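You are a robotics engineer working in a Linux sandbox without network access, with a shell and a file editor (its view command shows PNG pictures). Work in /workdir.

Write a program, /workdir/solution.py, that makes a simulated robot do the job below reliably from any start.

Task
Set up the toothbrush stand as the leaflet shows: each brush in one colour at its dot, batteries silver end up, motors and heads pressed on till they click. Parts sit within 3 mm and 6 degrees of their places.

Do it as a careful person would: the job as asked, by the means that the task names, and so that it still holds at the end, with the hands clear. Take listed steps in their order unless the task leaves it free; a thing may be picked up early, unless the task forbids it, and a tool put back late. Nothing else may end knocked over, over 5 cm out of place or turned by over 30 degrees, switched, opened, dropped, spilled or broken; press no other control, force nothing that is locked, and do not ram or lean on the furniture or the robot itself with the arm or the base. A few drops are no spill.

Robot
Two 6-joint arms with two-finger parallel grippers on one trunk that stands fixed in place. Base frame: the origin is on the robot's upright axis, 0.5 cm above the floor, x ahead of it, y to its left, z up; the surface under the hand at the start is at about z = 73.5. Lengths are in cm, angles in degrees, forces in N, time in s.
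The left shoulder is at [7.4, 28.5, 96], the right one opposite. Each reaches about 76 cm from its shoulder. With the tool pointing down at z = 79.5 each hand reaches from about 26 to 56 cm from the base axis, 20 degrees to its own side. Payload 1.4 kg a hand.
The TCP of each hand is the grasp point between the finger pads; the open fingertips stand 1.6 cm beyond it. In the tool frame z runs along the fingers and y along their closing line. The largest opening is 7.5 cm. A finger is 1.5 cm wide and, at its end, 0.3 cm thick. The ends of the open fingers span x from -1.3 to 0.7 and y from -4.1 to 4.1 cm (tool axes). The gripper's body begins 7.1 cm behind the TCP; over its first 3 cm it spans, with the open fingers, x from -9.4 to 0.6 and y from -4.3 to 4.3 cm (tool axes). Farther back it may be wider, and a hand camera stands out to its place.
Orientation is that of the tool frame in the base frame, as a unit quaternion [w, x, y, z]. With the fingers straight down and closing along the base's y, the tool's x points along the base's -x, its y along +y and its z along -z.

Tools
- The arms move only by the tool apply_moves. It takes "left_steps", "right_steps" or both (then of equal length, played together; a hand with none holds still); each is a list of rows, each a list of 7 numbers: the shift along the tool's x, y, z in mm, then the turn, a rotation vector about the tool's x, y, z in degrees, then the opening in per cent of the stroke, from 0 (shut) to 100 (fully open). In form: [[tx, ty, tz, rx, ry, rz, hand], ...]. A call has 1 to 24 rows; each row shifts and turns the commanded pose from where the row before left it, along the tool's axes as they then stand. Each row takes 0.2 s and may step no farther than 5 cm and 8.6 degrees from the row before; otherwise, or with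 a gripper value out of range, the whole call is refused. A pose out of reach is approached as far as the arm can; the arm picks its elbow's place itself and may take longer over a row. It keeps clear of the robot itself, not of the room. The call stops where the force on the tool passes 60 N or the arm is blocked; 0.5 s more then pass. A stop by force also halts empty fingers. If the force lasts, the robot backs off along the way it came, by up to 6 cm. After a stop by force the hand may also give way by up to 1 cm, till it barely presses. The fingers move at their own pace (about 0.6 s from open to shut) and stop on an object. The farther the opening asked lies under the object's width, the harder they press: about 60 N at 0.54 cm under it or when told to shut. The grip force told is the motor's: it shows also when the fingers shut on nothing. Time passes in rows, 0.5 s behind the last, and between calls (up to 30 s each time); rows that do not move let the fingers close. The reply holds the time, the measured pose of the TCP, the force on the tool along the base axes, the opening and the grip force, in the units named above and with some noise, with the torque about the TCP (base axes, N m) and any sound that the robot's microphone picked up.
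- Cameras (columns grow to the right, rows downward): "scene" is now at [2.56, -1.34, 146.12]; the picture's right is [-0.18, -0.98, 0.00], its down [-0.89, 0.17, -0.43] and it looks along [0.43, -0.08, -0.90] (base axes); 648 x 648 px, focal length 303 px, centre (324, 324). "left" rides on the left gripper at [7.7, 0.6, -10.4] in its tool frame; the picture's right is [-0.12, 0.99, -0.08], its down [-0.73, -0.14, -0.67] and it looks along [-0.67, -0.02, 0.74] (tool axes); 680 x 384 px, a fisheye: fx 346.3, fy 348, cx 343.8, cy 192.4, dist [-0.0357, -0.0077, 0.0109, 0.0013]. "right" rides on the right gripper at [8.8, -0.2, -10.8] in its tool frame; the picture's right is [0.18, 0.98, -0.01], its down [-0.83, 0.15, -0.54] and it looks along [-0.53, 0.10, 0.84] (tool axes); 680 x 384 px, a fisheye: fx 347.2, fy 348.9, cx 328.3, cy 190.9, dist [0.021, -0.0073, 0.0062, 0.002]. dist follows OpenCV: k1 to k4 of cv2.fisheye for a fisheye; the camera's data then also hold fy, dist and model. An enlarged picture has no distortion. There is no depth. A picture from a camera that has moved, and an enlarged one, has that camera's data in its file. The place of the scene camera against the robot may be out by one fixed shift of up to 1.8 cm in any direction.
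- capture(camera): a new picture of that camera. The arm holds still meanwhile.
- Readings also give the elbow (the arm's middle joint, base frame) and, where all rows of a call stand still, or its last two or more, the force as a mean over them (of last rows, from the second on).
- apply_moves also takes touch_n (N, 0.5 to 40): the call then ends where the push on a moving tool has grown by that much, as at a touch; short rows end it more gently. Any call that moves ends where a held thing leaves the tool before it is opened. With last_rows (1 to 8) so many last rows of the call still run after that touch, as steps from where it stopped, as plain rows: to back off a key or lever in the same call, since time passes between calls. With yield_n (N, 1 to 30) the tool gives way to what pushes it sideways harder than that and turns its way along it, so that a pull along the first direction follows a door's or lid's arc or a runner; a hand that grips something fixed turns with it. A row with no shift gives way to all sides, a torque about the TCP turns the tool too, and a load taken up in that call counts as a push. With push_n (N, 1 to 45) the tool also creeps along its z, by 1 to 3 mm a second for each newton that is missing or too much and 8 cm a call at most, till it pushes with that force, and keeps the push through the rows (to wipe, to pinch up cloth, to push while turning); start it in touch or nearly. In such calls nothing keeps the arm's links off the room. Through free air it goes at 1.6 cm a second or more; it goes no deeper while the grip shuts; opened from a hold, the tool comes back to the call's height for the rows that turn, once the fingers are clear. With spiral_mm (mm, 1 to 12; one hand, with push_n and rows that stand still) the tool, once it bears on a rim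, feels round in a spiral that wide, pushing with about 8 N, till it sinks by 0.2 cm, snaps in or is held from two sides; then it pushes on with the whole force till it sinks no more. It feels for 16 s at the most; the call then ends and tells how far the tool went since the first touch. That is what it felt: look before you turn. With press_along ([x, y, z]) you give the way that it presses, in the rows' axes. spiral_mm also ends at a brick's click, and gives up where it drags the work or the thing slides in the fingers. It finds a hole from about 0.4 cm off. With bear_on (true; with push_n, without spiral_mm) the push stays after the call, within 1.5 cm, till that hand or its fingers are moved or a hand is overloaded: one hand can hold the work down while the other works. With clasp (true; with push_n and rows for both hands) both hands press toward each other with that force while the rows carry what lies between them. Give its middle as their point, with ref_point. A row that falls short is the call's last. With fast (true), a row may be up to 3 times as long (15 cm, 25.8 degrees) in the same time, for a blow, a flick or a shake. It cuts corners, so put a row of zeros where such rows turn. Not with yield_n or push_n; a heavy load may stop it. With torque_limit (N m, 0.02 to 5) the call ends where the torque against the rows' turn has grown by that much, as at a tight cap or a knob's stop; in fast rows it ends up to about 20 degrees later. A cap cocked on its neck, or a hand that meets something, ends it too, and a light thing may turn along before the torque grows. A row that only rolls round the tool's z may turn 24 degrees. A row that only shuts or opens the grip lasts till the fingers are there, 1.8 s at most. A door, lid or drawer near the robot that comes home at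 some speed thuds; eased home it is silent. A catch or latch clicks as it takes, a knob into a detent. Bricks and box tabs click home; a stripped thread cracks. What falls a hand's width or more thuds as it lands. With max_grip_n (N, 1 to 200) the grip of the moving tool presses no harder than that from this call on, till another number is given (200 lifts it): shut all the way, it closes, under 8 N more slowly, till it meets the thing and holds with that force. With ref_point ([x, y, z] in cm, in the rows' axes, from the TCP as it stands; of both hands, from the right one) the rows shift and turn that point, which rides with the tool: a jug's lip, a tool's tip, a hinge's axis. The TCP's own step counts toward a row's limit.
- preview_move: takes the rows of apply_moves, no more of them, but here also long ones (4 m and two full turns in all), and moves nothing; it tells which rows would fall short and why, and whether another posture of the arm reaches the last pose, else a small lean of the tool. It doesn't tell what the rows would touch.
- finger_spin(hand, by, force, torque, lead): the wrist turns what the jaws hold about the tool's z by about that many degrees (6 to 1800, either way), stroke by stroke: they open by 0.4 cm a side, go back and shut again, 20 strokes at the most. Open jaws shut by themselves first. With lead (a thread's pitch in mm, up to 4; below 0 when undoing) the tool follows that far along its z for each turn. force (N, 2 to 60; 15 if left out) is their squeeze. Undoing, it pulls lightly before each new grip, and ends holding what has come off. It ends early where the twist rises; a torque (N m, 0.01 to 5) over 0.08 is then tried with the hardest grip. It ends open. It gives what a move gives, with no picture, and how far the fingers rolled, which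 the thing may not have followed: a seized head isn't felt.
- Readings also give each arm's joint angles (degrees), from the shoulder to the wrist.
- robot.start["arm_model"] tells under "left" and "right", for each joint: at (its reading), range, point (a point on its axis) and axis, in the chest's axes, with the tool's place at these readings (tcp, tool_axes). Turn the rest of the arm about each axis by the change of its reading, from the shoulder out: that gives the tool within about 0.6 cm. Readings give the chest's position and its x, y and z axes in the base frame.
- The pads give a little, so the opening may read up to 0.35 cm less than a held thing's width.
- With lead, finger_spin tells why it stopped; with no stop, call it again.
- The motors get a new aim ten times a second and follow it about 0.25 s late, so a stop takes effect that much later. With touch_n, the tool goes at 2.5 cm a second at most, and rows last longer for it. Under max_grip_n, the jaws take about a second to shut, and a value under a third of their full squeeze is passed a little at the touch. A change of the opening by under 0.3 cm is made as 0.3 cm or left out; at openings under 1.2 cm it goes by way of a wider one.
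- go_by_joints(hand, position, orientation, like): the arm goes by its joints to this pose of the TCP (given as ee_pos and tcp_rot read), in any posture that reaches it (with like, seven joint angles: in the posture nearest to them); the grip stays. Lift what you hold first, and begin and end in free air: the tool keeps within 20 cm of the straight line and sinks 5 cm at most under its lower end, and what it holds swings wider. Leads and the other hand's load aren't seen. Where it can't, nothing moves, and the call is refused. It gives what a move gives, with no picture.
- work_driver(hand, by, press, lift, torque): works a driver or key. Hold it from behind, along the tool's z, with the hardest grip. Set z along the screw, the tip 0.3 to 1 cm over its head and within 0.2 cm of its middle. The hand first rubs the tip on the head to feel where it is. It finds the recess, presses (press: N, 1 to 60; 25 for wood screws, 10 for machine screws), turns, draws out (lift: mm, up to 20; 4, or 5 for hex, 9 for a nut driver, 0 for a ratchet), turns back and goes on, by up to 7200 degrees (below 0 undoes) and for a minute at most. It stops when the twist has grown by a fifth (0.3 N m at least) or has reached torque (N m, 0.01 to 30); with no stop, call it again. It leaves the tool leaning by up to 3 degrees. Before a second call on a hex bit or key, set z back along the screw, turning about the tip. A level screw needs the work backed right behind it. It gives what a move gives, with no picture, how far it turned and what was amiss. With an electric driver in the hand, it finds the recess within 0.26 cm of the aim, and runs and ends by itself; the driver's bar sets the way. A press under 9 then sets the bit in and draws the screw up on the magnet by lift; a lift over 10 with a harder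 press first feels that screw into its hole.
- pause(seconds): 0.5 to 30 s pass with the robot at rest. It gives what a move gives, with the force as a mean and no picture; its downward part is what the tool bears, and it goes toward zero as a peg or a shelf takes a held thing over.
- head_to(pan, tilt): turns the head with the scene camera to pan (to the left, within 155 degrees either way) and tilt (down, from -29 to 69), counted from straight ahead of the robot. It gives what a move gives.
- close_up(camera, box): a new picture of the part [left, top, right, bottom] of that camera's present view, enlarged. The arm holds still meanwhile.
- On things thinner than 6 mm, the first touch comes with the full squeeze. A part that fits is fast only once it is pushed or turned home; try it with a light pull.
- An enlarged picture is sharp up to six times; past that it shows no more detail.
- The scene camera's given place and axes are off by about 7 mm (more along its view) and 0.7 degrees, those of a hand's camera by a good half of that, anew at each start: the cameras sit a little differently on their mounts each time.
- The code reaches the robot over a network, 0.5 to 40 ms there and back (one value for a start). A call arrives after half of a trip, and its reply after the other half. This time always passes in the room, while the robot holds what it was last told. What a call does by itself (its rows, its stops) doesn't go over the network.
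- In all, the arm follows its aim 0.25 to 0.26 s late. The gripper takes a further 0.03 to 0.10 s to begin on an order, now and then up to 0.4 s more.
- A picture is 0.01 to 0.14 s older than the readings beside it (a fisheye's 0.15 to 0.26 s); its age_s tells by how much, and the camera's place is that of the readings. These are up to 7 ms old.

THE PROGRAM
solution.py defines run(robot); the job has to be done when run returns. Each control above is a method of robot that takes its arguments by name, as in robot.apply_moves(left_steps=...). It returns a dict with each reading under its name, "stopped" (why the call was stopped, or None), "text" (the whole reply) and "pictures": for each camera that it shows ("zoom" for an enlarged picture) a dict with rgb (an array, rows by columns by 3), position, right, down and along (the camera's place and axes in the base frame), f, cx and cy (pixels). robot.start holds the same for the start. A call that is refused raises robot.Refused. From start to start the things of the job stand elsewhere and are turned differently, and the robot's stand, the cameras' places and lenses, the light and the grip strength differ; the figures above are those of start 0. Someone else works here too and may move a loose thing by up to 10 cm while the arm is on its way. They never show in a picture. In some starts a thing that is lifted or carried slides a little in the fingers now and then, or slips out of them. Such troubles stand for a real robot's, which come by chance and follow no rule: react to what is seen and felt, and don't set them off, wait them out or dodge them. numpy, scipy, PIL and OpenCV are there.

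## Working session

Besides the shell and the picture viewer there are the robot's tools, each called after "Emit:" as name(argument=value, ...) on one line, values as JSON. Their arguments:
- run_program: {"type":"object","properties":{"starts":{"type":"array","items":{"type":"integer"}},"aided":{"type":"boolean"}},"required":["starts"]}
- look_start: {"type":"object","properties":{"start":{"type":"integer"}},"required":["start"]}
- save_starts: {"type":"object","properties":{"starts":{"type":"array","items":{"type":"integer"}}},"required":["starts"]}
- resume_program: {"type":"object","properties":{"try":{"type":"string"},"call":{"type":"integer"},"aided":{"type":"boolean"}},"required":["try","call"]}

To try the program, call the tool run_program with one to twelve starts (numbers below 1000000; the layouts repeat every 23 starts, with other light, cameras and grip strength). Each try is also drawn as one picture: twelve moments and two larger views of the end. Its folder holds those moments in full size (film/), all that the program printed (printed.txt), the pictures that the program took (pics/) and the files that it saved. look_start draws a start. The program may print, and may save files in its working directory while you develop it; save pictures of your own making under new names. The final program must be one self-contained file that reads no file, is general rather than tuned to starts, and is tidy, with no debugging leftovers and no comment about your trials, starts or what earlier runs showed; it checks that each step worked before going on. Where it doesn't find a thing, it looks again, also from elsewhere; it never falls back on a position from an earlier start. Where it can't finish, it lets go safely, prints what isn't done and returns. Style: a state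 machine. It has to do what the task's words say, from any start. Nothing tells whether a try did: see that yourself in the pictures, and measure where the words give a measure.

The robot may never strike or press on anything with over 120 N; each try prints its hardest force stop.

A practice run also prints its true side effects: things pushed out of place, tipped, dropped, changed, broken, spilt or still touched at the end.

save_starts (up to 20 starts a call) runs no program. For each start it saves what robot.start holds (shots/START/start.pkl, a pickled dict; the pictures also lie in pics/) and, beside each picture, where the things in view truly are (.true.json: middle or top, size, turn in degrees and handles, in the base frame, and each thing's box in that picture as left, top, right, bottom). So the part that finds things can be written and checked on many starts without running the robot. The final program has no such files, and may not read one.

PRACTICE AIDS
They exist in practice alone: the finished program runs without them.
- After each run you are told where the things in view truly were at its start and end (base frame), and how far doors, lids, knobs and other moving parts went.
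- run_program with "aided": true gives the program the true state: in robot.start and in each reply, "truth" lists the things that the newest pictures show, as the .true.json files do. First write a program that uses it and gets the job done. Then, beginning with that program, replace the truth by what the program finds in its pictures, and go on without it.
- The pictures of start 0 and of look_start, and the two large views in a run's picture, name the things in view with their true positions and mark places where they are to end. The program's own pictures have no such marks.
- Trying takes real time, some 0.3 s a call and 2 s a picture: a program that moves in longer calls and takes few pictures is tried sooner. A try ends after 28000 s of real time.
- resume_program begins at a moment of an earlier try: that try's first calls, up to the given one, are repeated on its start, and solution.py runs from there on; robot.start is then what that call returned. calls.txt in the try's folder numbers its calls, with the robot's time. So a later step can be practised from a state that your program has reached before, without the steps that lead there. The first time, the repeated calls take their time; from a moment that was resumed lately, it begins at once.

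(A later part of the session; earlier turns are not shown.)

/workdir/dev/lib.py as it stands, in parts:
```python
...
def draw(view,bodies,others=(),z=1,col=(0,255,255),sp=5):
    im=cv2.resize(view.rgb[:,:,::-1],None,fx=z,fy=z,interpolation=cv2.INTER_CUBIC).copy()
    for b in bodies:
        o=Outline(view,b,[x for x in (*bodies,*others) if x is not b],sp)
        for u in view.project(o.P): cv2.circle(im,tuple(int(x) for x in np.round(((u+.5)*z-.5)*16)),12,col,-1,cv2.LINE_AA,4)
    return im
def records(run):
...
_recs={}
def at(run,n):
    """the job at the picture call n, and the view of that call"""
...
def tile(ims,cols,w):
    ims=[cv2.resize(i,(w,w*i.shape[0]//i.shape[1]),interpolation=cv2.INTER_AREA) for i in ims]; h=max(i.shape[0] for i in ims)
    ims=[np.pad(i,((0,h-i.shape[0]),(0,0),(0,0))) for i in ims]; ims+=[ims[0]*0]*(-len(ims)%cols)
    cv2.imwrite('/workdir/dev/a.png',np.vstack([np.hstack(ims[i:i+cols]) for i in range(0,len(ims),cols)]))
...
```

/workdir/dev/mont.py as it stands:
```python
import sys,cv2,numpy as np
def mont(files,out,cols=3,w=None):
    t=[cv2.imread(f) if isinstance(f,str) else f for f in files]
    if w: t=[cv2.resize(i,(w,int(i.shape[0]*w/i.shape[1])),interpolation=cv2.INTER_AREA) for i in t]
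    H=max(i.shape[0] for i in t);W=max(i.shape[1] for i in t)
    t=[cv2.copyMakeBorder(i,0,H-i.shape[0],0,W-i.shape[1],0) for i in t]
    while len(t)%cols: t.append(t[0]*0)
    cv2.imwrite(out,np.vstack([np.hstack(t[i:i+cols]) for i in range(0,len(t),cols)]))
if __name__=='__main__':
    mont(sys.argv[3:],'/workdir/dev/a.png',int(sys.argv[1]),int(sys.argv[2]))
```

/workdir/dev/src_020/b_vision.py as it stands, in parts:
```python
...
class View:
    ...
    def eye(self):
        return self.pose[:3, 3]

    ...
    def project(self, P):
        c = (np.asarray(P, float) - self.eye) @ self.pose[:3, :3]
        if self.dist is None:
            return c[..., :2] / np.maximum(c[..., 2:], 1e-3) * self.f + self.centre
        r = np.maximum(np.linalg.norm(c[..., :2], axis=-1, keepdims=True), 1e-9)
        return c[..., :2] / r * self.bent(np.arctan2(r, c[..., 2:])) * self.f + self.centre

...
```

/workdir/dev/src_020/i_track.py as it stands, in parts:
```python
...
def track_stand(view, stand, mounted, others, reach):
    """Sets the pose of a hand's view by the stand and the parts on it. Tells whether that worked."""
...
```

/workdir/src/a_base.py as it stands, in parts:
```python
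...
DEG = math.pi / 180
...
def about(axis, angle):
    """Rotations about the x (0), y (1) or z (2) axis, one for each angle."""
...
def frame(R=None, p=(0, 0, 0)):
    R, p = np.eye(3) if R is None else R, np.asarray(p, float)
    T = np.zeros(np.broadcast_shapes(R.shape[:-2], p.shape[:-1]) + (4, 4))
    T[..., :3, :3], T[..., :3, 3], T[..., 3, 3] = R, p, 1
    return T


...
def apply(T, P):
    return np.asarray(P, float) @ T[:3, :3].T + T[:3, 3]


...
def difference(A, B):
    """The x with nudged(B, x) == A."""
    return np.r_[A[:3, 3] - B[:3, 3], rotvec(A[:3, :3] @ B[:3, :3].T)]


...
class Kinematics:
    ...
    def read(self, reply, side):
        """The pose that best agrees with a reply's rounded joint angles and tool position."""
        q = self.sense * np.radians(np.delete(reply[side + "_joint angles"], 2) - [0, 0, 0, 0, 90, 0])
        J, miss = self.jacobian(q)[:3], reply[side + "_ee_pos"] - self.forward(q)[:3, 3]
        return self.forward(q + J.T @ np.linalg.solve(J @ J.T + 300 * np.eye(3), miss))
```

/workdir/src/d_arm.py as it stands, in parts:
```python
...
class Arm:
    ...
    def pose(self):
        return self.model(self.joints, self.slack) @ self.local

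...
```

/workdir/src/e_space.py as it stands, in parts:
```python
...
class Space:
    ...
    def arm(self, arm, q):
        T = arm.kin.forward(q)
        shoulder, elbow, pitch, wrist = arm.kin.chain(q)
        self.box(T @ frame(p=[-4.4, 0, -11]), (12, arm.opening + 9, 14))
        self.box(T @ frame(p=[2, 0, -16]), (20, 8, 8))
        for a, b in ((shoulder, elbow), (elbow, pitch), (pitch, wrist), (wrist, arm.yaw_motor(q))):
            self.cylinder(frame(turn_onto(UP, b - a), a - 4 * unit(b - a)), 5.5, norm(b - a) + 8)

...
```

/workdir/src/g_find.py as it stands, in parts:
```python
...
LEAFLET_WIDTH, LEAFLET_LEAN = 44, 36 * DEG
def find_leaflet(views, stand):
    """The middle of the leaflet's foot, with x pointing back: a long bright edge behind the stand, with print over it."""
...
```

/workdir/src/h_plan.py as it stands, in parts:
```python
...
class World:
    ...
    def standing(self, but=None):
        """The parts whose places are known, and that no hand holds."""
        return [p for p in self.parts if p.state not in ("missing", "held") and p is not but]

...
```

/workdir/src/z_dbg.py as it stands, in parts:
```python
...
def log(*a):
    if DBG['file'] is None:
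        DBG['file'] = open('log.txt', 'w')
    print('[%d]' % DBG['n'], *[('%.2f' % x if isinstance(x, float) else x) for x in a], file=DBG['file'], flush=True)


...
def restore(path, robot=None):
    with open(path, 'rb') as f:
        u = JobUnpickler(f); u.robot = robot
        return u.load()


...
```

```bash
cd /workdir && grep -h -o '"name": "toothbrush leaflet"[^}]*' shots/12/pics/*.true.json | head -1; cat > dev/t53.py <<'E'
exec(open('/workdir/dev/lib.py').read())
for run in sorted(glob.glob('/workdir/runs/02[02]_start*'),key=lambda r:int(r.split('start')[1])):
    t=next((t for e in records(run) for t in (e['r'] or {}).get('truth') or [] if 'leaflet' in t['name'] and 'centre' in t),None)
    l=[l for l in open(run+'/log.txt') if 'leaflet' in l][0].strip()
    m=re.findall(r'-?\d+\.?\d*',l.split('leaflet')[1])
    if t and len(m)>3:
        x,y,a=map(float,m[1:4]); d=(np.array(t['centre'][:2])-[x,y])@about(2,a*DEG)[:2,:2]
        print(run[-11:],m[0],x,y,round(a),'| true',t['centre'],t['size'],t['yaw']+90,'rel',d)
    else: print(run[-11:],l)
job=restore('/workdir/runs/022_start12/job.pkl'); w=job.world
ims=[]
for v in job.views[:9]:
    im=v.rgb[:,:,::-1].copy()
    T=w.leaflet@frame(about(1,LEAFLET_LEAN))
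    c=np.array([[0,-23.5,0],[0,23.5,0],[0,23.5,37],[0,-23.5,37],[0,-23.5,0]])
    P=apply(T,np.vstack([np.linspace(a,b,30) for a,b in zip(c,c[1:])]))
    for u in v.project(P): cv2.circle(im,tuple(int(x) for x in u),2,(0,255,255),-1)
    ims.append(im)
tile(ims[1:7],3,520)
E
python3 dev/t53.py
```

```text
/020_start0 0.31 55.57 -6.29 -12 | true [65.2, -8.5, 87.7] [44.9, 20.6, 28.3] -12.0 rel [ 9.88 -0.07]
/020_start1 0.43 70.19 -8.71 19 | true [77.3, -4.5, 86.7] [38.8, 17.8, 24.5] 19.0 rel [8.09 1.67]
/020_start2 0.32 66.05 1.02 8 | true [75.9, 1.7, 86.9] [43.9, 20.1, 27.7] 8.0 rel [ 9.84 -0.78]
/020_start3 0.16 29.24 -25.69 8 | true [81.9, 12.0, 88.2] [44.2, 20.3, 27.9] 7.0 rel [57.65 29.49]
/020_start4 0.41 57.42 22.01 -2 | true [66.6, 20.2, 87.2] [44.8, 20.6, 28.3] -3.0 rel [ 9.24 -1.49]
/020_start5 0.32 68.33 11.74 16 | true [76.6, 13.6, 87.3] [39.8, 18.2, 25.1] 16.0 rel [ 8.46 -0.49]
/020_start6 0.31 67.99 -7.15 -5 | true [75.8, -9.4, 86.4] [40.9, 18.7, 25.8] -5.0 rel [ 7.98 -1.56]
/020_start7 0.32 52.18 16.41 6 | true [61.3, 16.0, 88.3] [43.5, 19.9, 27.5] 6.0 rel [ 9.04 -1.28]
/020_start8 0.35 67.81 2.2 18 | true [78.4, 4.3, 88.1] [44.3, 20.3, 28.0] 17.0 rel [10.73 -1.18]
/020_start9 0.26 55.94 -6.19 -6 | true [64.8, -7.5, 86.8] [41.8, 19.2, 26.4] -6.0 rel [ 8.95 -0.3 ]
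020_start10 0.48 60.93 10.61 2 | true [71.0, 10.1, 87.5] [45.4, 20.8, 28.7] 2.0 rel [10.04 -0.95]
020_start11 0.29 60.11 -27.98 -5 | true [69.5, -28.3, 88.1] [42.1, 19.3, 26.6] -5.0 rel [9.38 0.5 ]
022_start12 0.41 61.73 19.52 15 | true [69.8, 20.6, 85.6] [39.9, 18.3, 25.2] 14.0 rel [ 8.08 -0.97]
022_start13 0.40 64.31 7.45 4 | true [74.0, 8.3, 86.0] [40.8, 18.7, 25.8] 4.0 rel [9.73 0.17]
022_start14 0.25 64.81 16.37 15 | true [73.4, 19.3, 87.7] [41.4, 19.0, 26.1] 15.0 rel [9.05 0.69]
022_start15 0.39 63.52 1.74 -4 | true [71.4, -1.6, 85.3] [38.9, 17.8, 24.6] -3.0 rel [ 8.07 -2.85]
022_start16 0.42 66.34 -9.59 -6 | true [76.0, -10.7, 86.9] [43.7, 20.0, 27.6] -7.0 rel [ 9.72 -0.01]
022_start17 0.22 63.87 -30.06 -4 | true [74.0, -30.2, 87.5] [43.5, 20.0, 27.5] -4.0 rel [10.12  0.48]
022_start18 0.29 64.56 0.85 -12 | true [74.8, -1.5, 87.3] [43.3, 19.8, 27.3] -12.0 rel [10.51 -0.08]
022_start19 0.39 58.73 0.53 7 | true [66.8, 1.4, 85.9] [40.1, 18.4, 25.3] 7.0 rel [ 8.12 -0.12]
022_start20 0.44 65.36 0.36 -11 | true [75.0, -2.6, 87.7] [44.2, 20.3, 27.9] -11.0 rel [10.03 -1.07]
022_start22 0.41 50.71 36.12 37 | true [58.5, 42.3, 87.6] [45.2, 20.7, 28.6] 37.0 rel [9.94 0.25]
```

View /workdir/dev/a.png

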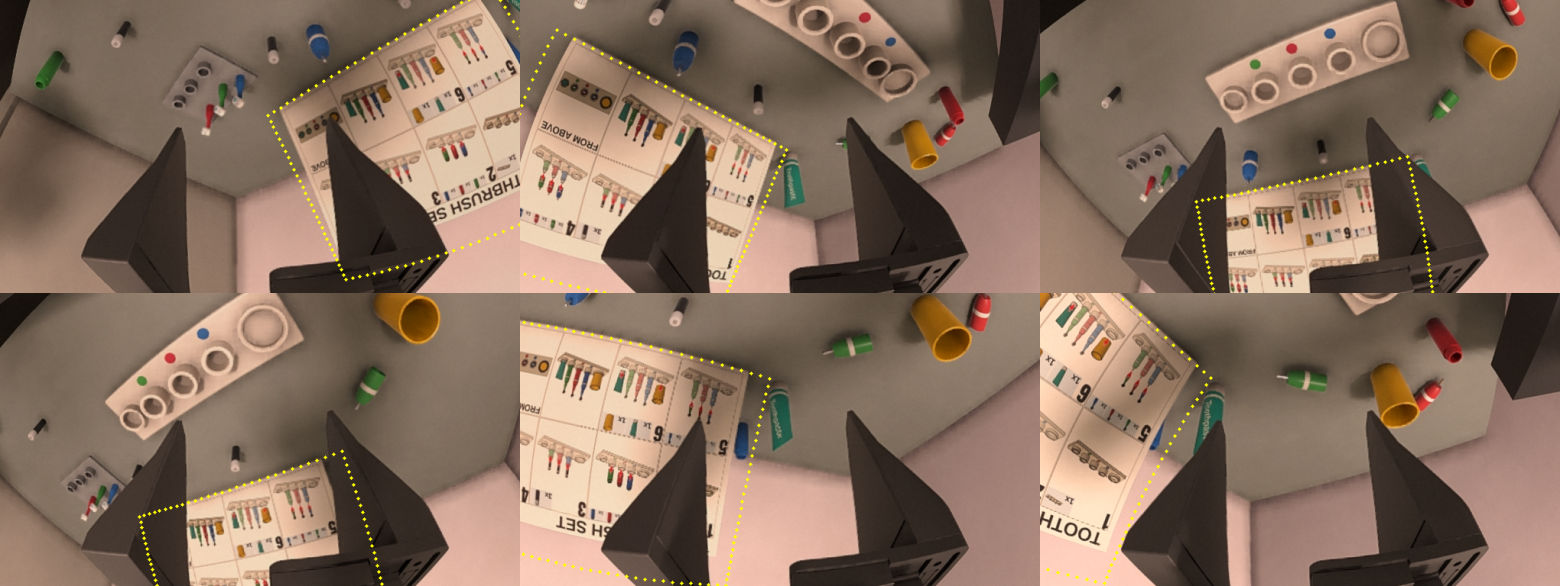

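```bash
cd /workdir && sed -n '/^class Hull/,$p' src/b_vision.py
```

```text
class Hull:
    """A convex solid of one paint."""

    def __init__(self, points, paint, creases=False):
        self.pts = np.array(points, float)
        hull = ConvexHull(self.pts)
        self.planes, self.paint = hull.equations, PAINT_ID[paint]
        pairs = [(f, g, *np.delete(hull.simplices[f], k)) for f in range(len(self.planes))
                 for k, g in enumerate(hull.neighbors[f]) if f < g]
        self.pairs = np.array(pairs)
        bend = (self.planes[self.pairs[:, 0], :3] * self.planes[self.pairs[:, 1], :3]).sum(1)
        self.sharp = (bend < 0.6) & creases
        self.middle = (self.pts.min(0) + self.pts.max(0)) / 2
        self.reach = np.linalg.norm(self.pts - self.middle, axis=1).max()
        self.lumps = [(self.pts, self.paint)]

    def edges(self, eye, step):
        front = self.planes[:, :3] @ eye + self.planes[:, 3] > 0
        fa, fb = front[self.pairs[:, 0]], front[self.pairs[:, 1]]
        points, tangents = [np.zeros((0, 3))], [np.zeros((0, 3))]
        for i, j in self.pairs[(fa != fb) | (fa & self.sharp), 2:]:
            run = self.pts[j] - self.pts[i]
            count = round(norm(run) / step + 0.2)
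            points.append(self.pts[i] + (np.arange(count)[:, None] + 0.5) / max(count, 1) * run)
            tangents.append(np.tile(unit(run), (count, 1)))
        return np.vstack(points), np.vstack(tangents)

    def cast(self, eye, rays):
        slope = rays @ self.planes[:, :3].T
        slope = np.where(np.abs(slope) < 1e-12, 1e-12, slope)
        t = -(self.planes[:, :3] @ eye + self.planes[:, 3]) / slope
        enter = np.where(slope < 0, t, -np.inf)
        which = enter.argmax(1)
        near, far = enter.max(1), np.where(slope > 0, t, np.inf).min(1)
        return (np.where((near < far) & (near > 0), near, np.inf), np.full(len(rays), self.paint),
                self.planes[which, :3])


class Body:
    """Shapes at a pose, at some scale."""

    def __init__(self, shapes, pose, scale=1.0):
        self.shapes, self.pose, self.scale = shapes, pose, scale

    def point(self, local):
        return apply(self.pose, np.asarray(local, float) * self.scale)

    def local(self, P):
        return apply(inv(self.pose), P) / self.scale

    def edges(self, eye, step):
        found = [s.edges(self.local(eye), step / self.scale) for s in self.shapes]
        return self.point(np.vstack([f[0] for f in found])), np.vstack([f[1] for f in found]) @ self.pose[:3, :3].T


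def cast(bodies, eye, rays):
    """For each ray: distance, paint, upward part of the normal and index of the body that it meets."""
    depth = np.full(len(rays), np.inf)
    paint, level, owner = np.zeros(len(rays), int), np.ones(len(rays)), np.full(len(rays), -1)
    for k, body in enumerate(bodies):
        e, d = body.local(eye), rays @ body.pose[:3, :3]
        for shape in body.shapes:
            m = shape.middle - e
            near = np.flatnonzero(m @ m - np.maximum(d @ m, 0) ** 2 < shape.reach ** 2)
            if len(near):
                t, p, n = shape.cast(e, d[near])
                first = t * body.scale < depth[near]
                i = near[first]
                depth[i], paint[i], owner[i] = t[first] * body.scale, p[first], k
                level[i] = n[first] @ body.pose[2, :3]
    return depth, paint, level, owner


# ---------------------------------------------------------------- pictures

def camera_pose(picture):
    u, _, vt = np.linalg.svd(np.array([picture["right"], picture["down"], picture["along"]]).T)
    return frame(u @ vt, picture["position"])


class View:
    """A picture with its lens and the best known pose of its camera."""

    def __init__(self, picture, pose=None):
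        self.rgb = picture["rgb"]
        self.size = np.array(self.rgb.shape[1::-1])
        self.f = np.array([picture["f"], picture.get("fy", picture["f"])], float)
        self.centre = np.array([picture["cx"], picture["cy"]]) - 0.5
        self.dist = picture.get("dist") if picture.get("model") == "fisheye" else None
        self.pose = camera_pose(picture) if pose is None else pose
        self.levels, self.glimpses, self.robot = {}, {}, []
        self.paints = self.open = self.dark = None

    @property
    def eye(self):
        return self.pose[:3, 3]

    @property
    def screens(self):
        """The bodies of the robot that stood in the picture."""
        return self.robot

    def bent(self, theta):
        k, t = self.dist, theta * theta
        return theta * (1 + t * (k[0] + t * (k[1] + t * (k[2] + t * k[3]))))

    def project(self, P):
        c = (np.asarray(P, float) - self.eye) @ self.pose[:3, :3]
        if self.dist is None:
            return c[..., :2] / np.maximum(c[..., 2:], 1e-3) * self.f + self.centre
        r = np.maximum(np.linalg.norm(c[..., :2], axis=-1, keepdims=True), 1e-9)
        return c[..., :2] / r * self.bent(np.arctan2(r, c[..., 2:])) * self.f + self.centre

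    def rays(self, uv):
        m = (np.asarray(uv, float) - self.centre) / self.f
        if self.dist is None:
            return unit(np.concatenate([m, np.ones_like(m[..., :1])], -1)) @ self.pose[:3, :3].T
        r = np.maximum(np.linalg.norm(m, axis=-1, keepdims=True), 1e-9)
        table = np.linspace(0, 1.4, 400)
        theta = np.interp(r, self.bent(table), table)
        return np.concatenate([m / r * np.sin(theta), np.cos(theta)], -1) @ self.pose[:3, :3].T

    def on_level(self, uv, z):
        d = self.rays(uv)
        return self.eye + d * (z - self.eye[2]) / np.minimum(d[..., 2:], -1e-3)

    def inside(self, uv, margin=0):
        return ((uv >= margin) & (uv <= self.size - 1 - margin)).all(-1)

    def pixel_size(self, P):
        """The length that one pixel covers at the point P."""
        side = unit(np.cross(P - self.eye, self.pose[:3, 1]))
        return 0.01 / max(norm(self.project(P + 0.01 * side) - self.project(P)), 1e-6)

    def level(self, k):
        """The smoothed picture in linear light at 1/k of its size."""
        if k not in self.levels:
            image = LINEAR[self.rgb]
            if k > 1:
                h, w = image.shape[0] // k, image.shape[1] // k
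                image = cv2.resize(image[:h * k, :w * k], (w, h), interpolation=cv2.INTER_AREA)
            self.levels[k] = cv2.GaussianBlur(image, (0, 0), 0.8 if k == 1 else 0.6)
        return self.levels[k]

    def sample(self, uv, k=1):
        at = ((uv + 0.5) / k - 0.5).astype(np.float32)
        flat = at.reshape(len(at), -1, 2)
        got = cv2.remap(self.level(k), flat, None, cv2.INTER_LINEAR, borderMode=cv2.BORDER_REPLICATE)
        return got.reshape(*uv.shape[:-1], 3)


class Outline:
    """The edges of one body that a view should show, each with the step in colour expected across it."""

    def __init__(self, view, body, others=(), spacing=6.0, side=1.5, clear=5.0):
        self.view, self.body = view, body
        pixel = view.pixel_size(body.point(body.shapes[0].middle))
        P, T = body.edges(view.eye, spacing * pixel)
        index = np.flatnonzero(view.inside(view.project(P), 3))
        P, T = P[index], T[index]
        uv = view.project(P)
        t = unit(view.project(P + 0.01 * T) - uv)
        n = np.stack([-t[:, 1], t[:, 0]], 1)
        steps = np.array([side, -side, clear, -clear])[:, None, None]
        rays = np.vstack([unit(P - view.eye), view.rays(uv + steps * n).reshape(-1, 3)])
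        depth, paint, level, owner = (a.reshape(5, -1) for a in cast([body, *view.screens, *others], view.eye, rays))
        away = np.linalg.norm(P - view.eye, axis=1)
        seen = (depth[0] > away - 0.06) & ~((owner[1:] > 0) & (depth[1:] < away - 0.15)).any(0)
        seen &= (owner[1:3] == 0).any(0)
        hue = PAINT_HUE[paint[1]] - PAINT_HUE[paint[2]]
        shade = PAINT_LIGHT[paint] + 0.3 * np.maximum(level, 0)
        light = shade[1] - shade[2] + 0.1 * np.clip(np.minimum(depth[2], 1e3) - np.minimum(depth[1], 1e3), -1, 1)
        size = np.linalg.norm(hue, axis=1)
        tinted = size > 0.3
        seen &= tinted | (np.abs(light) > 0.04) | (paint[1] != paint[2])
        probe = np.where(tinted[:, None], hue / np.maximum(size, 0.3)[:, None] ** 2, np.sign(light)[:, None] / 3)
        self.index, self.P, self.normal = index[seen], P[seen], n[seen]
        self.tinted, self.probe = tinted[seen], probe[seen].astype(np.float32)
        self.either = np.where(tinted | (np.abs(light) > 0.5), 0.0, np.where(paint[1] == paint[2], 0.25, 0.7))[seen]
        self.knee = np.where(tinted, 0.3, np.clip(0.2 * np.abs(light), 0.04, 0.2))[seen]
        self.paints = paint[1:3, seen].T

    def likeness(self, step):
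        """How much steps in log colour, of shape (edges, n, 3), look like the expected ones; 1 is a fair likeness."""
        g = np.einsum("ijk,ik->ij", step, self.probe)
        return np.maximum(g, -self.either[:, None] * g) / self.knee[:, None]

    def scores(self, uv, k):
        """The edges' mean strength, 0 to 1, for each of many placements; uv has the shape (edges, placements, 2)."""
        across = 1.2 * k * self.normal[:, None]
        g = self.likeness(tone(self.view.sample(uv + across, k)) - tone(self.view.sample(uv - across, k)))
        return (g * g / (1 + g * g) * self.view.inside(uv)).mean(0)

    def match(self, k, reach):
        """The offsets along each normal to the three likeliest edges within reach pixels, and their strengths.
        Gloss washes a part's colour out toward its rim, so a sharp step of any colour counts for something."""
        count = math.ceil(reach / k * 2) + 10
        offsets = np.arange(-count, count + 1) * k / 2
        line = self.view.project(self.P)[:, None] + offsets[:, None] * self.normal[:, None]
        along = self.normal[:, None, ::-1] * [1.5 * k, -1.5 * k]
        rgb = sum(self.view.sample(line + s * along, k) for s in (-1, 0, 1)) / 3
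        steps, rises = (a[:, 4:] - a[:, :-4] for a in (tone(rgb), rgb))
        step, sizes = steps[:, 6:-6], np.linalg.norm(steps, axis=2) + 1e-6
        size = sizes[:, 6:-6]
        sharp = 1 - sum(np.clip((step * s).sum(2) / size ** 2, 0, 1) for s in (steps[:, :-12], steps[:, 12:])) / 2
        grain = 0.02 + 2 * np.percentile(sizes, 15)
        g = np.maximum(self.likeness(step) * np.minimum(1.3 * sharp, 1), 1.2 * np.tanh((sharp * size / grain) ** 2 / 2))
        power = g * g / (1 + g * g) * (size >= sizes[:, 5:-7]) * (size > sizes[:, 7:-5])
        rows, best = np.arange(len(g))[:, None], np.argsort(-power * np.exp(-0.5 * (offsets[8:-8] / reach) ** 2))[:, :3]
        slope = np.einsum("ijlk,ijk->ijl", rises[rows[..., None], best[..., None] + np.arange(3, 10)], rises[rows, best + 6])
        top = slope[..., 1:-1].argmax(2)
        a, b, c = (slope[rows, range(3), top + i] for i in range(3))
        fine = np.clip((c - a) / np.maximum(2 * (2 * b - a - c), 1e-9), -1, 1)
        return offsets[best + 8] + (top - 2 + fine) * k / 2, power[rows, best]

    def gradient(self):
        """Pixels along each normal for a shift of the edge's point."""
        base = self.view.project(self.P)
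        return np.stack([((self.view.project(self.P + 0.01 * e) - base) * self.normal).sum(1) / 0.01
                         for e in np.eye(3)], 1)


# ----------------------------------------------------------------- fitting

def leeway(shift, turn, axes=None):
    """The information matrix of a pose known to within shift (cm) and turn (degrees) along some axes."""
    sigma = np.r_[np.broadcast_to(shift, 3), np.broadcast_to(turn, 3) * DEG]
    A = np.kron(np.eye(2), np.eye(3) if axes is None else axes)
    return A @ np.diag(sigma ** -2.0) @ A.T


def best_shift(outlines, reach, k):
    """The shift in pixels, within reach, that lays the outlines best on their picture, and its score."""
    ticks = np.arange(-round(reach / k), round(reach / k) + 1) * float(k)
    grid = np.stack(np.meshgrid(ticks, ticks), -1).reshape(-1, 2)
    outlines = [o for o in outlines if len(o.P)]
    if not outlines:
        return np.zeros(2), 0.0
    score = sum(len(o.P) * o.scores(o.view.project(o.P)[:, None] + grid, k) for o in outlines)
    score /= sum(len(o.P) for o in outlines)
    best = (score * (1 - 0.15 * (grid ** 2).sum(1) / reach ** 2)).argmax()
    return grid[best], float(score[best])


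def aim_view(view, bodies, others, reach, k):
    """Turns the view's camera so that the bodies fall on their edges; reach is in pixels."""
    outlines = [Outline(view, b, [o for o in (*bodies, *others) if o is not b], 2.5 * k, 0.8 * k) for b in bodies]
    shift, score = best_shift(outlines, reach, k)
    if score > 0:
        uv = view.project(np.vstack([o.P for o in outlines])).mean(0)
        view.pose = frame(turn_onto(view.rays(uv + shift), view.rays(uv)) @ view.pose[:3, :3], view.eye)
    return score


def narrowing(view, point, reach, count=4):
    """Stages (coarseness, reach in pixels) for a fit that starts up to reach (cm) off at a point."""
    pixel = view.pixel_size(point)
    last = 2.0 if pixel > 0.03 else 3.0
    return [(1 if r < 5 else 2, r) for r in np.geomspace(max(reach / pixel, last + 1), last, count)]


class Fit:
    """Lays bodies on their edges in some views, by moving the bodies and cameras that are set free."""

    def __init__(self):
        self.free, self.pairs = [], []
        self.support, self.cover = {}, None

    def loosen(self, item, information, prior=None):
        self.free.append((item, item.pose.copy() if prior is None else prior, information))
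        return self

    def watch(self, views, bodies, others=()):
        for view, body in itertools.product(views, bodies):
            self.pairs.append((view, body, [o for o in (*bodies, *others) if o is not body]))
        return self

    def solve(self, stages=((4, 12), (2, 6), (2, 4), (1, 3), (1, 2))):
        slot = {id(item): 6 * i for i, (item, _, _) in enumerate(self.free)}
        for k, reach in stages:
            rows, offsets, powers, spans = [np.zeros((0, 6 * len(self.free)))], [np.zeros((0, 3))], [np.zeros((0, 3))], []
            for view, body, others in self.pairs:
                outline = Outline(view, body, others, spacing=3.0 + 1.5 * k, side=0.7 + 0.6 * k)
                spans.append((body, len(outline.P)))
                if not len(outline.P):
                    continue
                offset, power = outline.match(k, reach)
                g = outline.gradient()
                J = np.zeros((len(g), 6 * len(self.free)))
                for item, sign in ((body, 1), (view, -1)):
                    if id(item) in slot:
                        J[:, slot[id(item)]:][:, :6] = sign * np.c_[g, np.cross(outline.P - item.pose[:3, 3], g)]
                rows.append(J)
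                offsets.append(offset)
                powers.append(power)
            J, offsets, powers = np.vstack(rows), np.vstack(offsets), np.vstack(powers)
            prior = block_diag(*[info for _, _, info in self.free])
            pull = prior @ np.concatenate([difference(at, item.pose) for item, at, _ in self.free])
            x = np.zeros(len(pull))
            for width in np.geomspace(0.7 * reach, 0.5 * k, 6):
                near = (1 + ((offsets - (J @ x)[:, None]) / width) ** 2) ** -1.5
                pick = range(len(J)), (near * powers ** 2).argmax(1)
                offset, power, w = offsets[pick], powers[pick], (near * powers)[pick] / k ** 2
                H = (J.T * w) @ J + prior
                x = np.linalg.solve(H, (J.T * w) @ offset + pull)
            for item, _, _ in self.free:
                item.pose = nudged(item.pose, x[slot[id(item)]:][:6])
        self.cover = np.linalg.inv(H)
        good = (np.abs(offset - J @ x) < 0.55 * reach) & (power > 0.3)
        self.support, start = {}, 0
        for body, count in spans:
            self.support[id(body)] = self.support.get(id(body), 0) + np.array([good[start:start + count].sum(), count])
            start += count
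        return self

    def share(self, body):
        """The share of the body's expected edges that the pictures bear out."""
        good, count = self.support[id(body)]
        return good / max(count, 15)

    def spread(self, item):
        i = 6 * [id(f[0]) for f in self.free].index(id(item))
        return self.cover[i:i + 6, i:i + 6]
```

```bash
cd /workdir && sed -n '1,115p;155,215p' src/g_find.py
```

```text
# ------------------------------------------------------ finding loose parts

def open_map(view):
    """The pixels that the robot doesn't hide."""
    if view.open is None:
        step = max(4, round(view.f[0] / 90))
        uv = np.stack(np.meshgrid(*(np.arange(step / 2, n, step) for n in view.size)), -1)
        hidden = np.isfinite(cast(view.screens, view.eye, view.rays(uv.reshape(-1, 2)))[0]).reshape(uv.shape[:2])
        view.open = cv2.resize(cv2.dilate(hidden.astype(np.float32), np.ones((3, 3))), tuple(view.size)) < 0.5
    return view.open


def colour_masks(view, colour):
    """The pixels that plainly show a colour, and those that may."""
    if colour != "black":
        return paint_map(view) == PAINT_ID[colour]
    if view.dark is None:
        light = cv2.GaussianBlur(tone(LINEAR)[view.rgb.max(2)], (0, 0), 0.9)
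        small = cv2.resize(light, None, fx=90 / view.f[0], fy=90 / view.f[0], interpolation=cv2.INTER_AREA)
        ground = cv2.resize(cv2.morphologyEx(small, cv2.MORPH_CLOSE, np.ones((13, 13))), tuple(view.size))
        view.dark = np.array([light < ground - 0.6, light < ground - 0.42]) & (paint_map(view)[0] == 0) & open_map(view)
    return view.dark


def lying(part, middle, course, roll=0.0):
    """The pose of a part on its side, with its top pointing along course."""
    R = about(2, course) @ about(1, 90 * DEG) @ about(2, roll + (90 * DEG if part.kind is TUBE else 0))
    return frame(R, middle - part.scale * part.kind.patch * R[:, 2])


def slid(part, eye, ray, level=60):
    """The part's pose with its middle brought onto a line of sight; a rise counts level times as much as a level shift."""
    steep = ray * [1, 1, level]
    return shifted(part.pose, eye + ray * ((part.middle - eye) @ steep) / (ray @ steep) - part.middle)


class Patch:
    """The pixels of one colour around a line of sight, as seen square on."""
    HALF = 40

    def __init__(self, view, colour, point, width):
        self.eye, self.axes = view.eye, turn_onto(UP, point - view.eye)
        self.step = width / norm(point - view.eye) / (2 * self.HALF)
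        ticks = np.arange(-self.HALF, self.HALF + 1) * self.step
        grid = np.stack([*np.meshgrid(ticks, ticks), np.ones((len(ticks),) * 2)], -1)
        uv = view.project(view.eye + grid @ self.axes.T).astype(np.float32)
        self.mask, faint, seen = (cv2.remap(m.view(np.uint8), uv, None, cv2.INTER_NEAREST)
                                  for m in (*colour_masks(view, colour), open_map(view)))
        self.seen = seen | self.mask
        self.faint = cv2.morphologyEx(faint & self.seen, cv2.MORPH_CLOSE, np.ones((3, 3)))

    def lay(self, part, slack):
        """Slides the part, nearly level, by up to slack cells, to cover the colour best. Returns the overlap, 0 to 1."""
        image = np.zeros_like(self.mask)
        lumps = [((part.point(P) - self.eye) @ self.axes, paint) for s in part.shapes for P, paint in s.lumps]
        for P, paint in sorted(lumps, key=lambda lump: -lump[0][:, 2].mean()):
            outline = cv2.convexHull(np.int32(16 * (P[:, :2] / P[:, 2:] / self.step + self.HALF)))
            cv2.fillConvexPoly(image, outline, int(paint), shift=4)
        image = image[slack:-slack, slack:-slack]
        own = np.uint8(image == PAINT_ID[part.colour])
        rim = cv2.dilate(np.uint8(image > 0), np.ones((7, 7))) - own
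        hit, spill, shown = (cv2.matchTemplate(a, b, cv2.TM_CCORR)
                             for a, b in ((self.faint, own), (self.mask, rim), (self.seen, own)))
        overlap = hit / (np.maximum(shown, 0.75 * own.sum()) + spill + 4)
        row, column = np.unravel_index(overlap.argmax(), overlap.shape)
        now = (part.middle - self.eye) @ self.axes
        part.pose = slid(part, self.eye, self.axes @ (now / now[2] + self.step * np.array([column - slack, row - slack, 0])))
        return float(overlap.max())


def resting(part, sideways, upward=0.1):
    """The leeway of a part that rests on a level top."""
    return leeway([sideways, sideways, upward], [0.3, 0.3, 15]) if part.upright else leeway([sideways, sideways, upward], [2, 2, 10])


@dataclass(eq=False)
class Glimpse:
    """One reading of a patch of colour in a view."""
    merit: float
    part: Part
    view: View
    blob: tuple


def glimpses(view, colour, stand, known, on_table):
    """The parts of one colour that a view seems to show, besides the known ones."""
    table, scale, found = stand.pose[2, 3], stand.scale, []
    for pixels in sorted(blobs(colour_masks(view, colour)[0]), key=len, reverse=True)[:25]:
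        uv = pixels.mean(0)
        if np.mean(cast(known, view.eye, view.rays(pixels[::1 + len(pixels) // 60]))[1] == PAINT_ID[colour]) > 0.4:
            continue
        for kind in KINDS_OF[colour]:
            point = view.on_level(uv, table + kind.patch)
            size = len(pixels) * view.pixel_size(point) ** 2 / (2 * kind.radius * kind.length)
            if not (0.08 < size < 2.2 and view.rays(uv)[2] < -0.3 and on_table(point)):
                continue
            part, patch = Part(kind, colour, None, scale), Patch(view, colour, point, 2.1 * kind.length)
            foot = table + scale * HOLDER_TOP * (kind is HEAD)
            spot = view.on_level(uv, foot + scale * kind.patch) * [1, 1, 0] + foot * UP
            for poses in ([frame(about(2, a * DEG), spot) for a in range(0, 180, 20 if kind is TUBE else 180)],
                          [lying(part, view.on_level(uv, table + scale * kind.radius), a * DEG) for a in range(0, 360, 24)]):
                part, tries = copy.copy(part), []
                for part.pose in poses:
                    tries.append((patch.lay(part, 12), part.pose))
                part.pose = max(tries, key=lambda t: t[0])[1]
                overlap = patch.lay(part, 3)
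                if overlap > 0.5:
                    fit = Fit().loosen(part, resting(part, 0.5)).watch([view], [part], [stand, *known])
                    merit = overlap * fit.solve(narrowing(view, point, 0.55, 3)).share(part)
                    found.append(Glimpse(merit - (0.25 if part.upright or kind is MOTOR else 0.33), part, view, (view, *uv)))
    return [glimpse for glimpse in found if glimpse.merit > 0]


def shows(view, part, others):
    """Whether the part's colour is where it should be in a view: True, False, or None if the view can't tell."""
    points = part.point(np.outer(part.kind.patch * np.array([0.5, 0.8, 1.2, 1.5]), UP))
    uv, away = view.project(points), np.linalg.norm(points - view.eye, axis=1)
    if not view.inside(uv, 8).all() or view.pixel_size(points[0]) > 0.17 or abs(unit(points[0] - view.eye) @ part.axis) > 0.95:
        return None
    u, v = uv.round().astype(int).T
    if not open_map(view)[v, u].all() or (cast(others, view.eye, unit(points - view.eye))[0] < away).any():
        return None
    r = math.ceil(0.8 / view.pixel_size(points[0]))
    mask = colour_masks(view, part.colour)[1]
    return sum(mask[max(b - r, 0):b + r, max(a - r, 0):a + r].any() for a, b in zip(u, v)) >= 2


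def census(views, wanted, known, stand, leaflet, shoulders):
    """Looks in some views for the wanted parts, and sets those that it finds where it finds them."""
    def on_table(p):
        if leaflet is not None:
            eye, at = apply(inv(leaflet), [view.eye, p])
            before, behind = np.array([eye, at]) @ [1, 0, -math.tan(LEAFLET_LEAN)]
            crossing = eye + (at - eye) * before / (before - behind)
            if at[0] > 0 and before < 0 and abs(crossing[1]) < LEAFLET_WIDTH / 2:
                return False
        return p[0] > -12 and min(norm((p - s)[:2]) for s in shoulders) < 85

    def clash(a, b):
        return norm((a.middle - b.middle)[:2]) < 0.9 * (a.kind.radius + b.kind.radius) + 0.3

    def alike(a, b):
        return ((a.kind, a.colour) == (b.kind, b.colour) and a.axis @ b.axis > 0.85
                and norm(a.middle - b.middle) < 0.9 + 0.5 * a.kind.radius)

    def score(lead):
        """What speaks for a part, from patches that no other part explains, less the views that speak against it."""
        backing = [g for g in groups[lead] if g.blob not in explained]
        return sum(max((g.merit for g in backing if g.view is v), default=0) for v in views) - 0.3 * against[lead]

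    seen = []
    for view, colour in itertools.product(views, sorted({part.colour for part in wanted})):
        if colour not in view.glimpses:
            view.glimpses[colour] = glimpses(view, colour, stand, known, on_table)
        seen += view.glimpses[colour]
    groups = {lead: [g for g in seen if alike(g.part, lead.part)] for lead in seen}
    against = {lead: [shows(v, lead.part, [stand, *known]) for v in views].count(False)
               for lead, group in groups.items() if lead.merit >= max(g.merit for g in group)}
    taken, explained = list(known), set()
    while against and max(map(score, against)) > 0.15:
        lead = max(against, key=score)
        found, group = copy.copy(lead.part), groups[lead]
        weights = [g.merit * (unit(g.part.middle - g.view.eye)[2] / g.view.pixel_size(g.part.middle)) ** 2 for g in group]
        found.pose = shifted(found.pose, np.average([g.part.middle for g in group], 0, weights) - found.middle)
        part = next((p for p in wanted if p not in taken and (p.kind, p.colour) == (found.kind, found.colour)), None)
        log('census', found, score(lead), found.middle, found.upright, part is not None)  #DBG
        if part and not any(clash(found, other) for other in taken):
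            part.pose, part.scale, part.state = found.pose, found.scale, "loose"
            taken.append(part)
        if any(alike(found, other) for other in taken):
            explained |= {g.blob for g in group}
        del against[lead]
```

```bash
cd /workdir && cat > dev/t54.py <<'E'
import glob,re,sys
import numpy as np
sh=[]
for run in sorted(glob.glob('/workdir/runs/'+sys.argv[1])):
    st=''; side=''
    for l in open(run+'/log.txt'):
        w=l.split()
        if len(w)<3: continue
        if w[1]=='==': st=' '.join(w[2:5])
        if w[1]=='leg': side='left' if ' left ' in l else 'right'
        if w[1]=='stand':
            g,c=int(w[3]),int(w[4]); sh.append(g/max(c,1))
            if g<max(40,.6*c): print(run[-7:],w[0],st[:22],'own' if w[2]==side else 'oth',g,c,end=' | ')
print(); print(np.percentile(sh,[1,5,10,25,50]).round(2),len(sh))
E
python3 dev/t54.py '022*'
```

```text
start13 [737] INSERT blue head own 389 663 | start13 [738] INSERT blue head oth 339 578 | start13 [979] INSPECT beaker t=1313 own 1097 2007 | start14 [84] CARRY blue handle oth 109 193 | start14 [740] INSERT green head own 434 775 | start14 [745] CARRY green head own 150 827 | start14 [772] ALIGN green head own 217 764 | start14 [782] ALIGN green head own 191 759 | start14 [789] ALIGN green head own 214 754 | start14 [799] ALIGN green head own 198 742 | start14 [802] ALIGN green head own 222 745 | start14 [808] INSERT green head own 211 831 | start14 [908] CARRY beaker t=1232 oth 317 1623 | start15 [624] ALIGN blue head own 172 703 | start15 [630] INSERT blue head own 153 689 | start15 [631] INSERT blue head oth 392 654 | start15 [639] ALIGN blue head own 66 550 | start15 [649] ALIGN blue head own 81 596 | start15 [652] INSERT blue head own 90 828 | start16 [72] CARRY blue handle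 own 447 761 | start16 [889] ALIGN beaker t=1285 oth 364 643 | start18 [78] CARRY blue handle oth 600 1009 | start18 [119] INSERT blue handle oth 1006 1677 | start18 [322] CARRY battery t=467 own 410 694 | start18 [336] ALIGN battery t=476 own 640 1073 | start18 [344] ALIGN battery t=476 own 639 1066 | start18 [347] INSERT battery t=491 own 766 1291 | start18 [492] CARRY red motor own 657 1099 | start18 [818] ALIGN beaker t=1151 oth 672 1139 | start18 [824] ALIGN beaker t=1151 oth 636 1087 | start18 [827] INSERT beaker t=1165 oth 492 925 | start19 [89] ALIGN blue handle oth 905 1562 | start19 [92] ALIGN blue handle oth 914 1559 | start19 [95] INSERT blue handle oth 956 1601 | start19 [347] INSERT blue motor oth 437 865 | start20 [83] CARRY blue handle own 320 643 | start20 [94] ALIGN blue handle own 449 817 | start20 [102] ALIGN blue handle own 459 804 | 
[0.56 0.65 0.68 0.74 0.8 ] 1797
```

```bash
cd /workdir && cat > dev/t55.py <<'E'
exec(open('/workdir/dev/lib.py').read())
ims=[]
for run,ns in (('022_start15',(614,617,624,639,649)),('022_start14',(735,740,745,772,782))):
  for n in ns:
    try: job,v=at(run,n)
    except Exception as e: print(n,e); continue
    w=job.world; arm=v.arm
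    print(n,arm.side,'q',arm.joints/DEG,'local',difference(arm.local,np.eye(4))/U, 'age',_recs[glob.glob('/workdir/runs/'+run)[0]][n]['r']['pictures']['zoom'].get('age_s'))
    mounted=[p for p in w.standing() if p.state!='loose']; others=[p for p in w.parts if p.state!='missing' and p not in mounted]
    if n>=740: ims.append(draw(v,[w.stand,*mounted],others))
    track_stand(v,w.stand,mounted,others,1.5)
    if n>=740: ims.append(draw(v,[w.stand,*mounted],others))
tile(ims[::2]+ims[1::2],4,390)
E
python3 dev/t55.py
```

```text
614 right q [44.92 60.01 21.69 81.77 25.09 48.61] local [0. 0. 0. 0. 0. 0.] age 0.226
[0] stand right 457 512 [-0.08  0.24 -0.08  0.21  0.29  1.53]
617 right q [44.92 60.01 21.69 81.77 25.09 48.61] local [ 0.26  0.6   0.05 -0.78  0.22 -1.23] age 0.248
[0] stand right 404 417 [-0.1   0.11 -0.05 -0.31 -0.31 -0.12]
624 right q [45.39 51.04 45.01 67.29 27.1  49.8 ] local [ 0.29  0.62  0.02 -0.66  0.03 -1.28] age 0.233
[0] stand right 718 748 [-0.03 -0.15 -0.02 -0.28 -0.03 -1.5 ]
639 right q [45.39 50.36 45.41 66.57 28.6  49.9 ] local [ 0.29  0.62  0.02 -0.66  0.03 -1.28] age 0.224
[0] stand right 571 597 [ 0.29 -0.39  0.05  0.16 -0.23 -1.92]
649 right q [45.41 50.33 45.6  67.37 27.39 49.91] local [ 0.29  0.62  0.02 -0.66  0.03 -1.28] age 0.24
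[0] stand right 592 623 [ 0.3  -0.37  0.08 -0.03 -0.07 -2.02]
735 left q [ 15.37   4.58 114.68  62.9   52.52  90.7 ] local [-0.04  0.15  0.28  0.65  0.34 -0.24] age 0.168
[0] stand left 536 600 [-0.03  0.12  0.02 -0.02  0.04  0.06]
740 right q [58.22 53.   35.89 67.98 31.89 55.8 ] local [ 0.12 -0.01  0.14  0.18 -0.04  0.11] age 0.239
[0] stand right 429 775 [ 0.09  0.18  0.16 -0.19 -0.01 -1.18]
745 right q [57.67 58.14 18.53 80.22 30.91 54.7 ] local [-0.08 -0.13  0.09  0.43 -0.2   0.23] age 0.23
[0] stand right 806 1042 [-1.49 -0.15 -0.31 -0.12  0.47  0.79]
772 right q [56.67 53.62 33.49 68.87 31.4  54.3 ] local [ 1.22 -0.02 -0.53  0.51  0.01 -0.2 ] age 0.251
[0] stand right 600 675 [ 0.93 -0.15  0.04  0.43 -0.4  -0.02]
782 right q [56.64 53.62 32.51 70.   30.59 54.2 ] local [ 1.22 -0.02 -0.53  0.51  0.01 -0.2 ] age 0.258
[0] stand right 595 671 [ 0.86 -0.15  0.06  0.5  -0.33 -0.14]
```

View /workdir/dev/a.png

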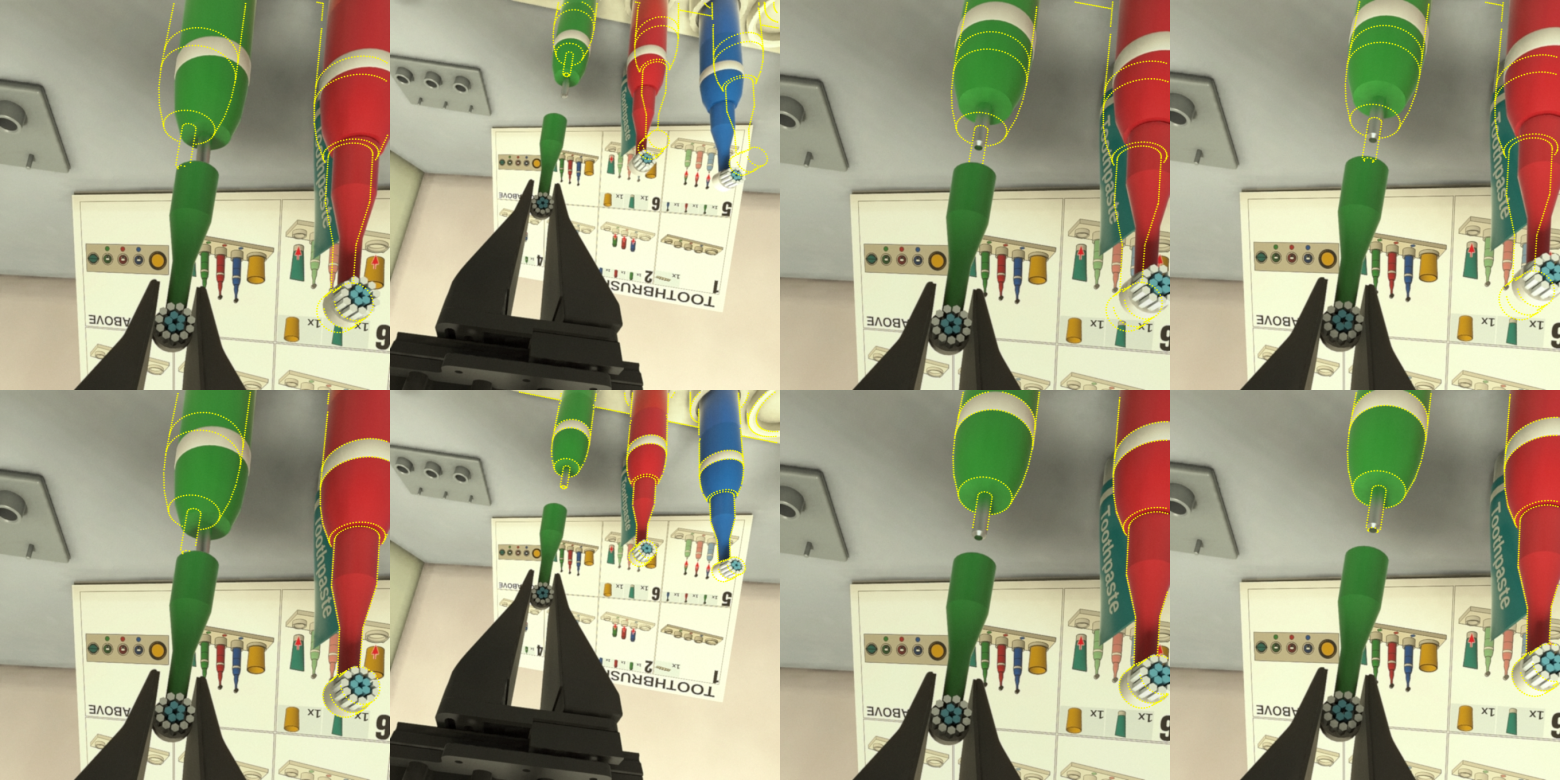

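```bash
cd /workdir && cat > dev/t56.py <<'E'
exec(open('/workdir/dev/lib.py').read())
job=restore('/workdir/runs/%s/job.pkl'%sys.argv[1]); w=job.world
s=find_leaflet(job.views,w.stand)
print(w.stand.pose[:3,3])
tile([draw(job.views[i],s) for i in (0,1,2,3,9,10,11,12,13)],3,500)
E
python3 dev/t56.py 020_start3
```

```text
[0] leaflet 0.13 (array([51.5 , 59.29]), 1.0)
[0] sheet -16.80 29.70 0.08209282 0.102006994 -0.10885745
[42.39  8.13 74.27]
```

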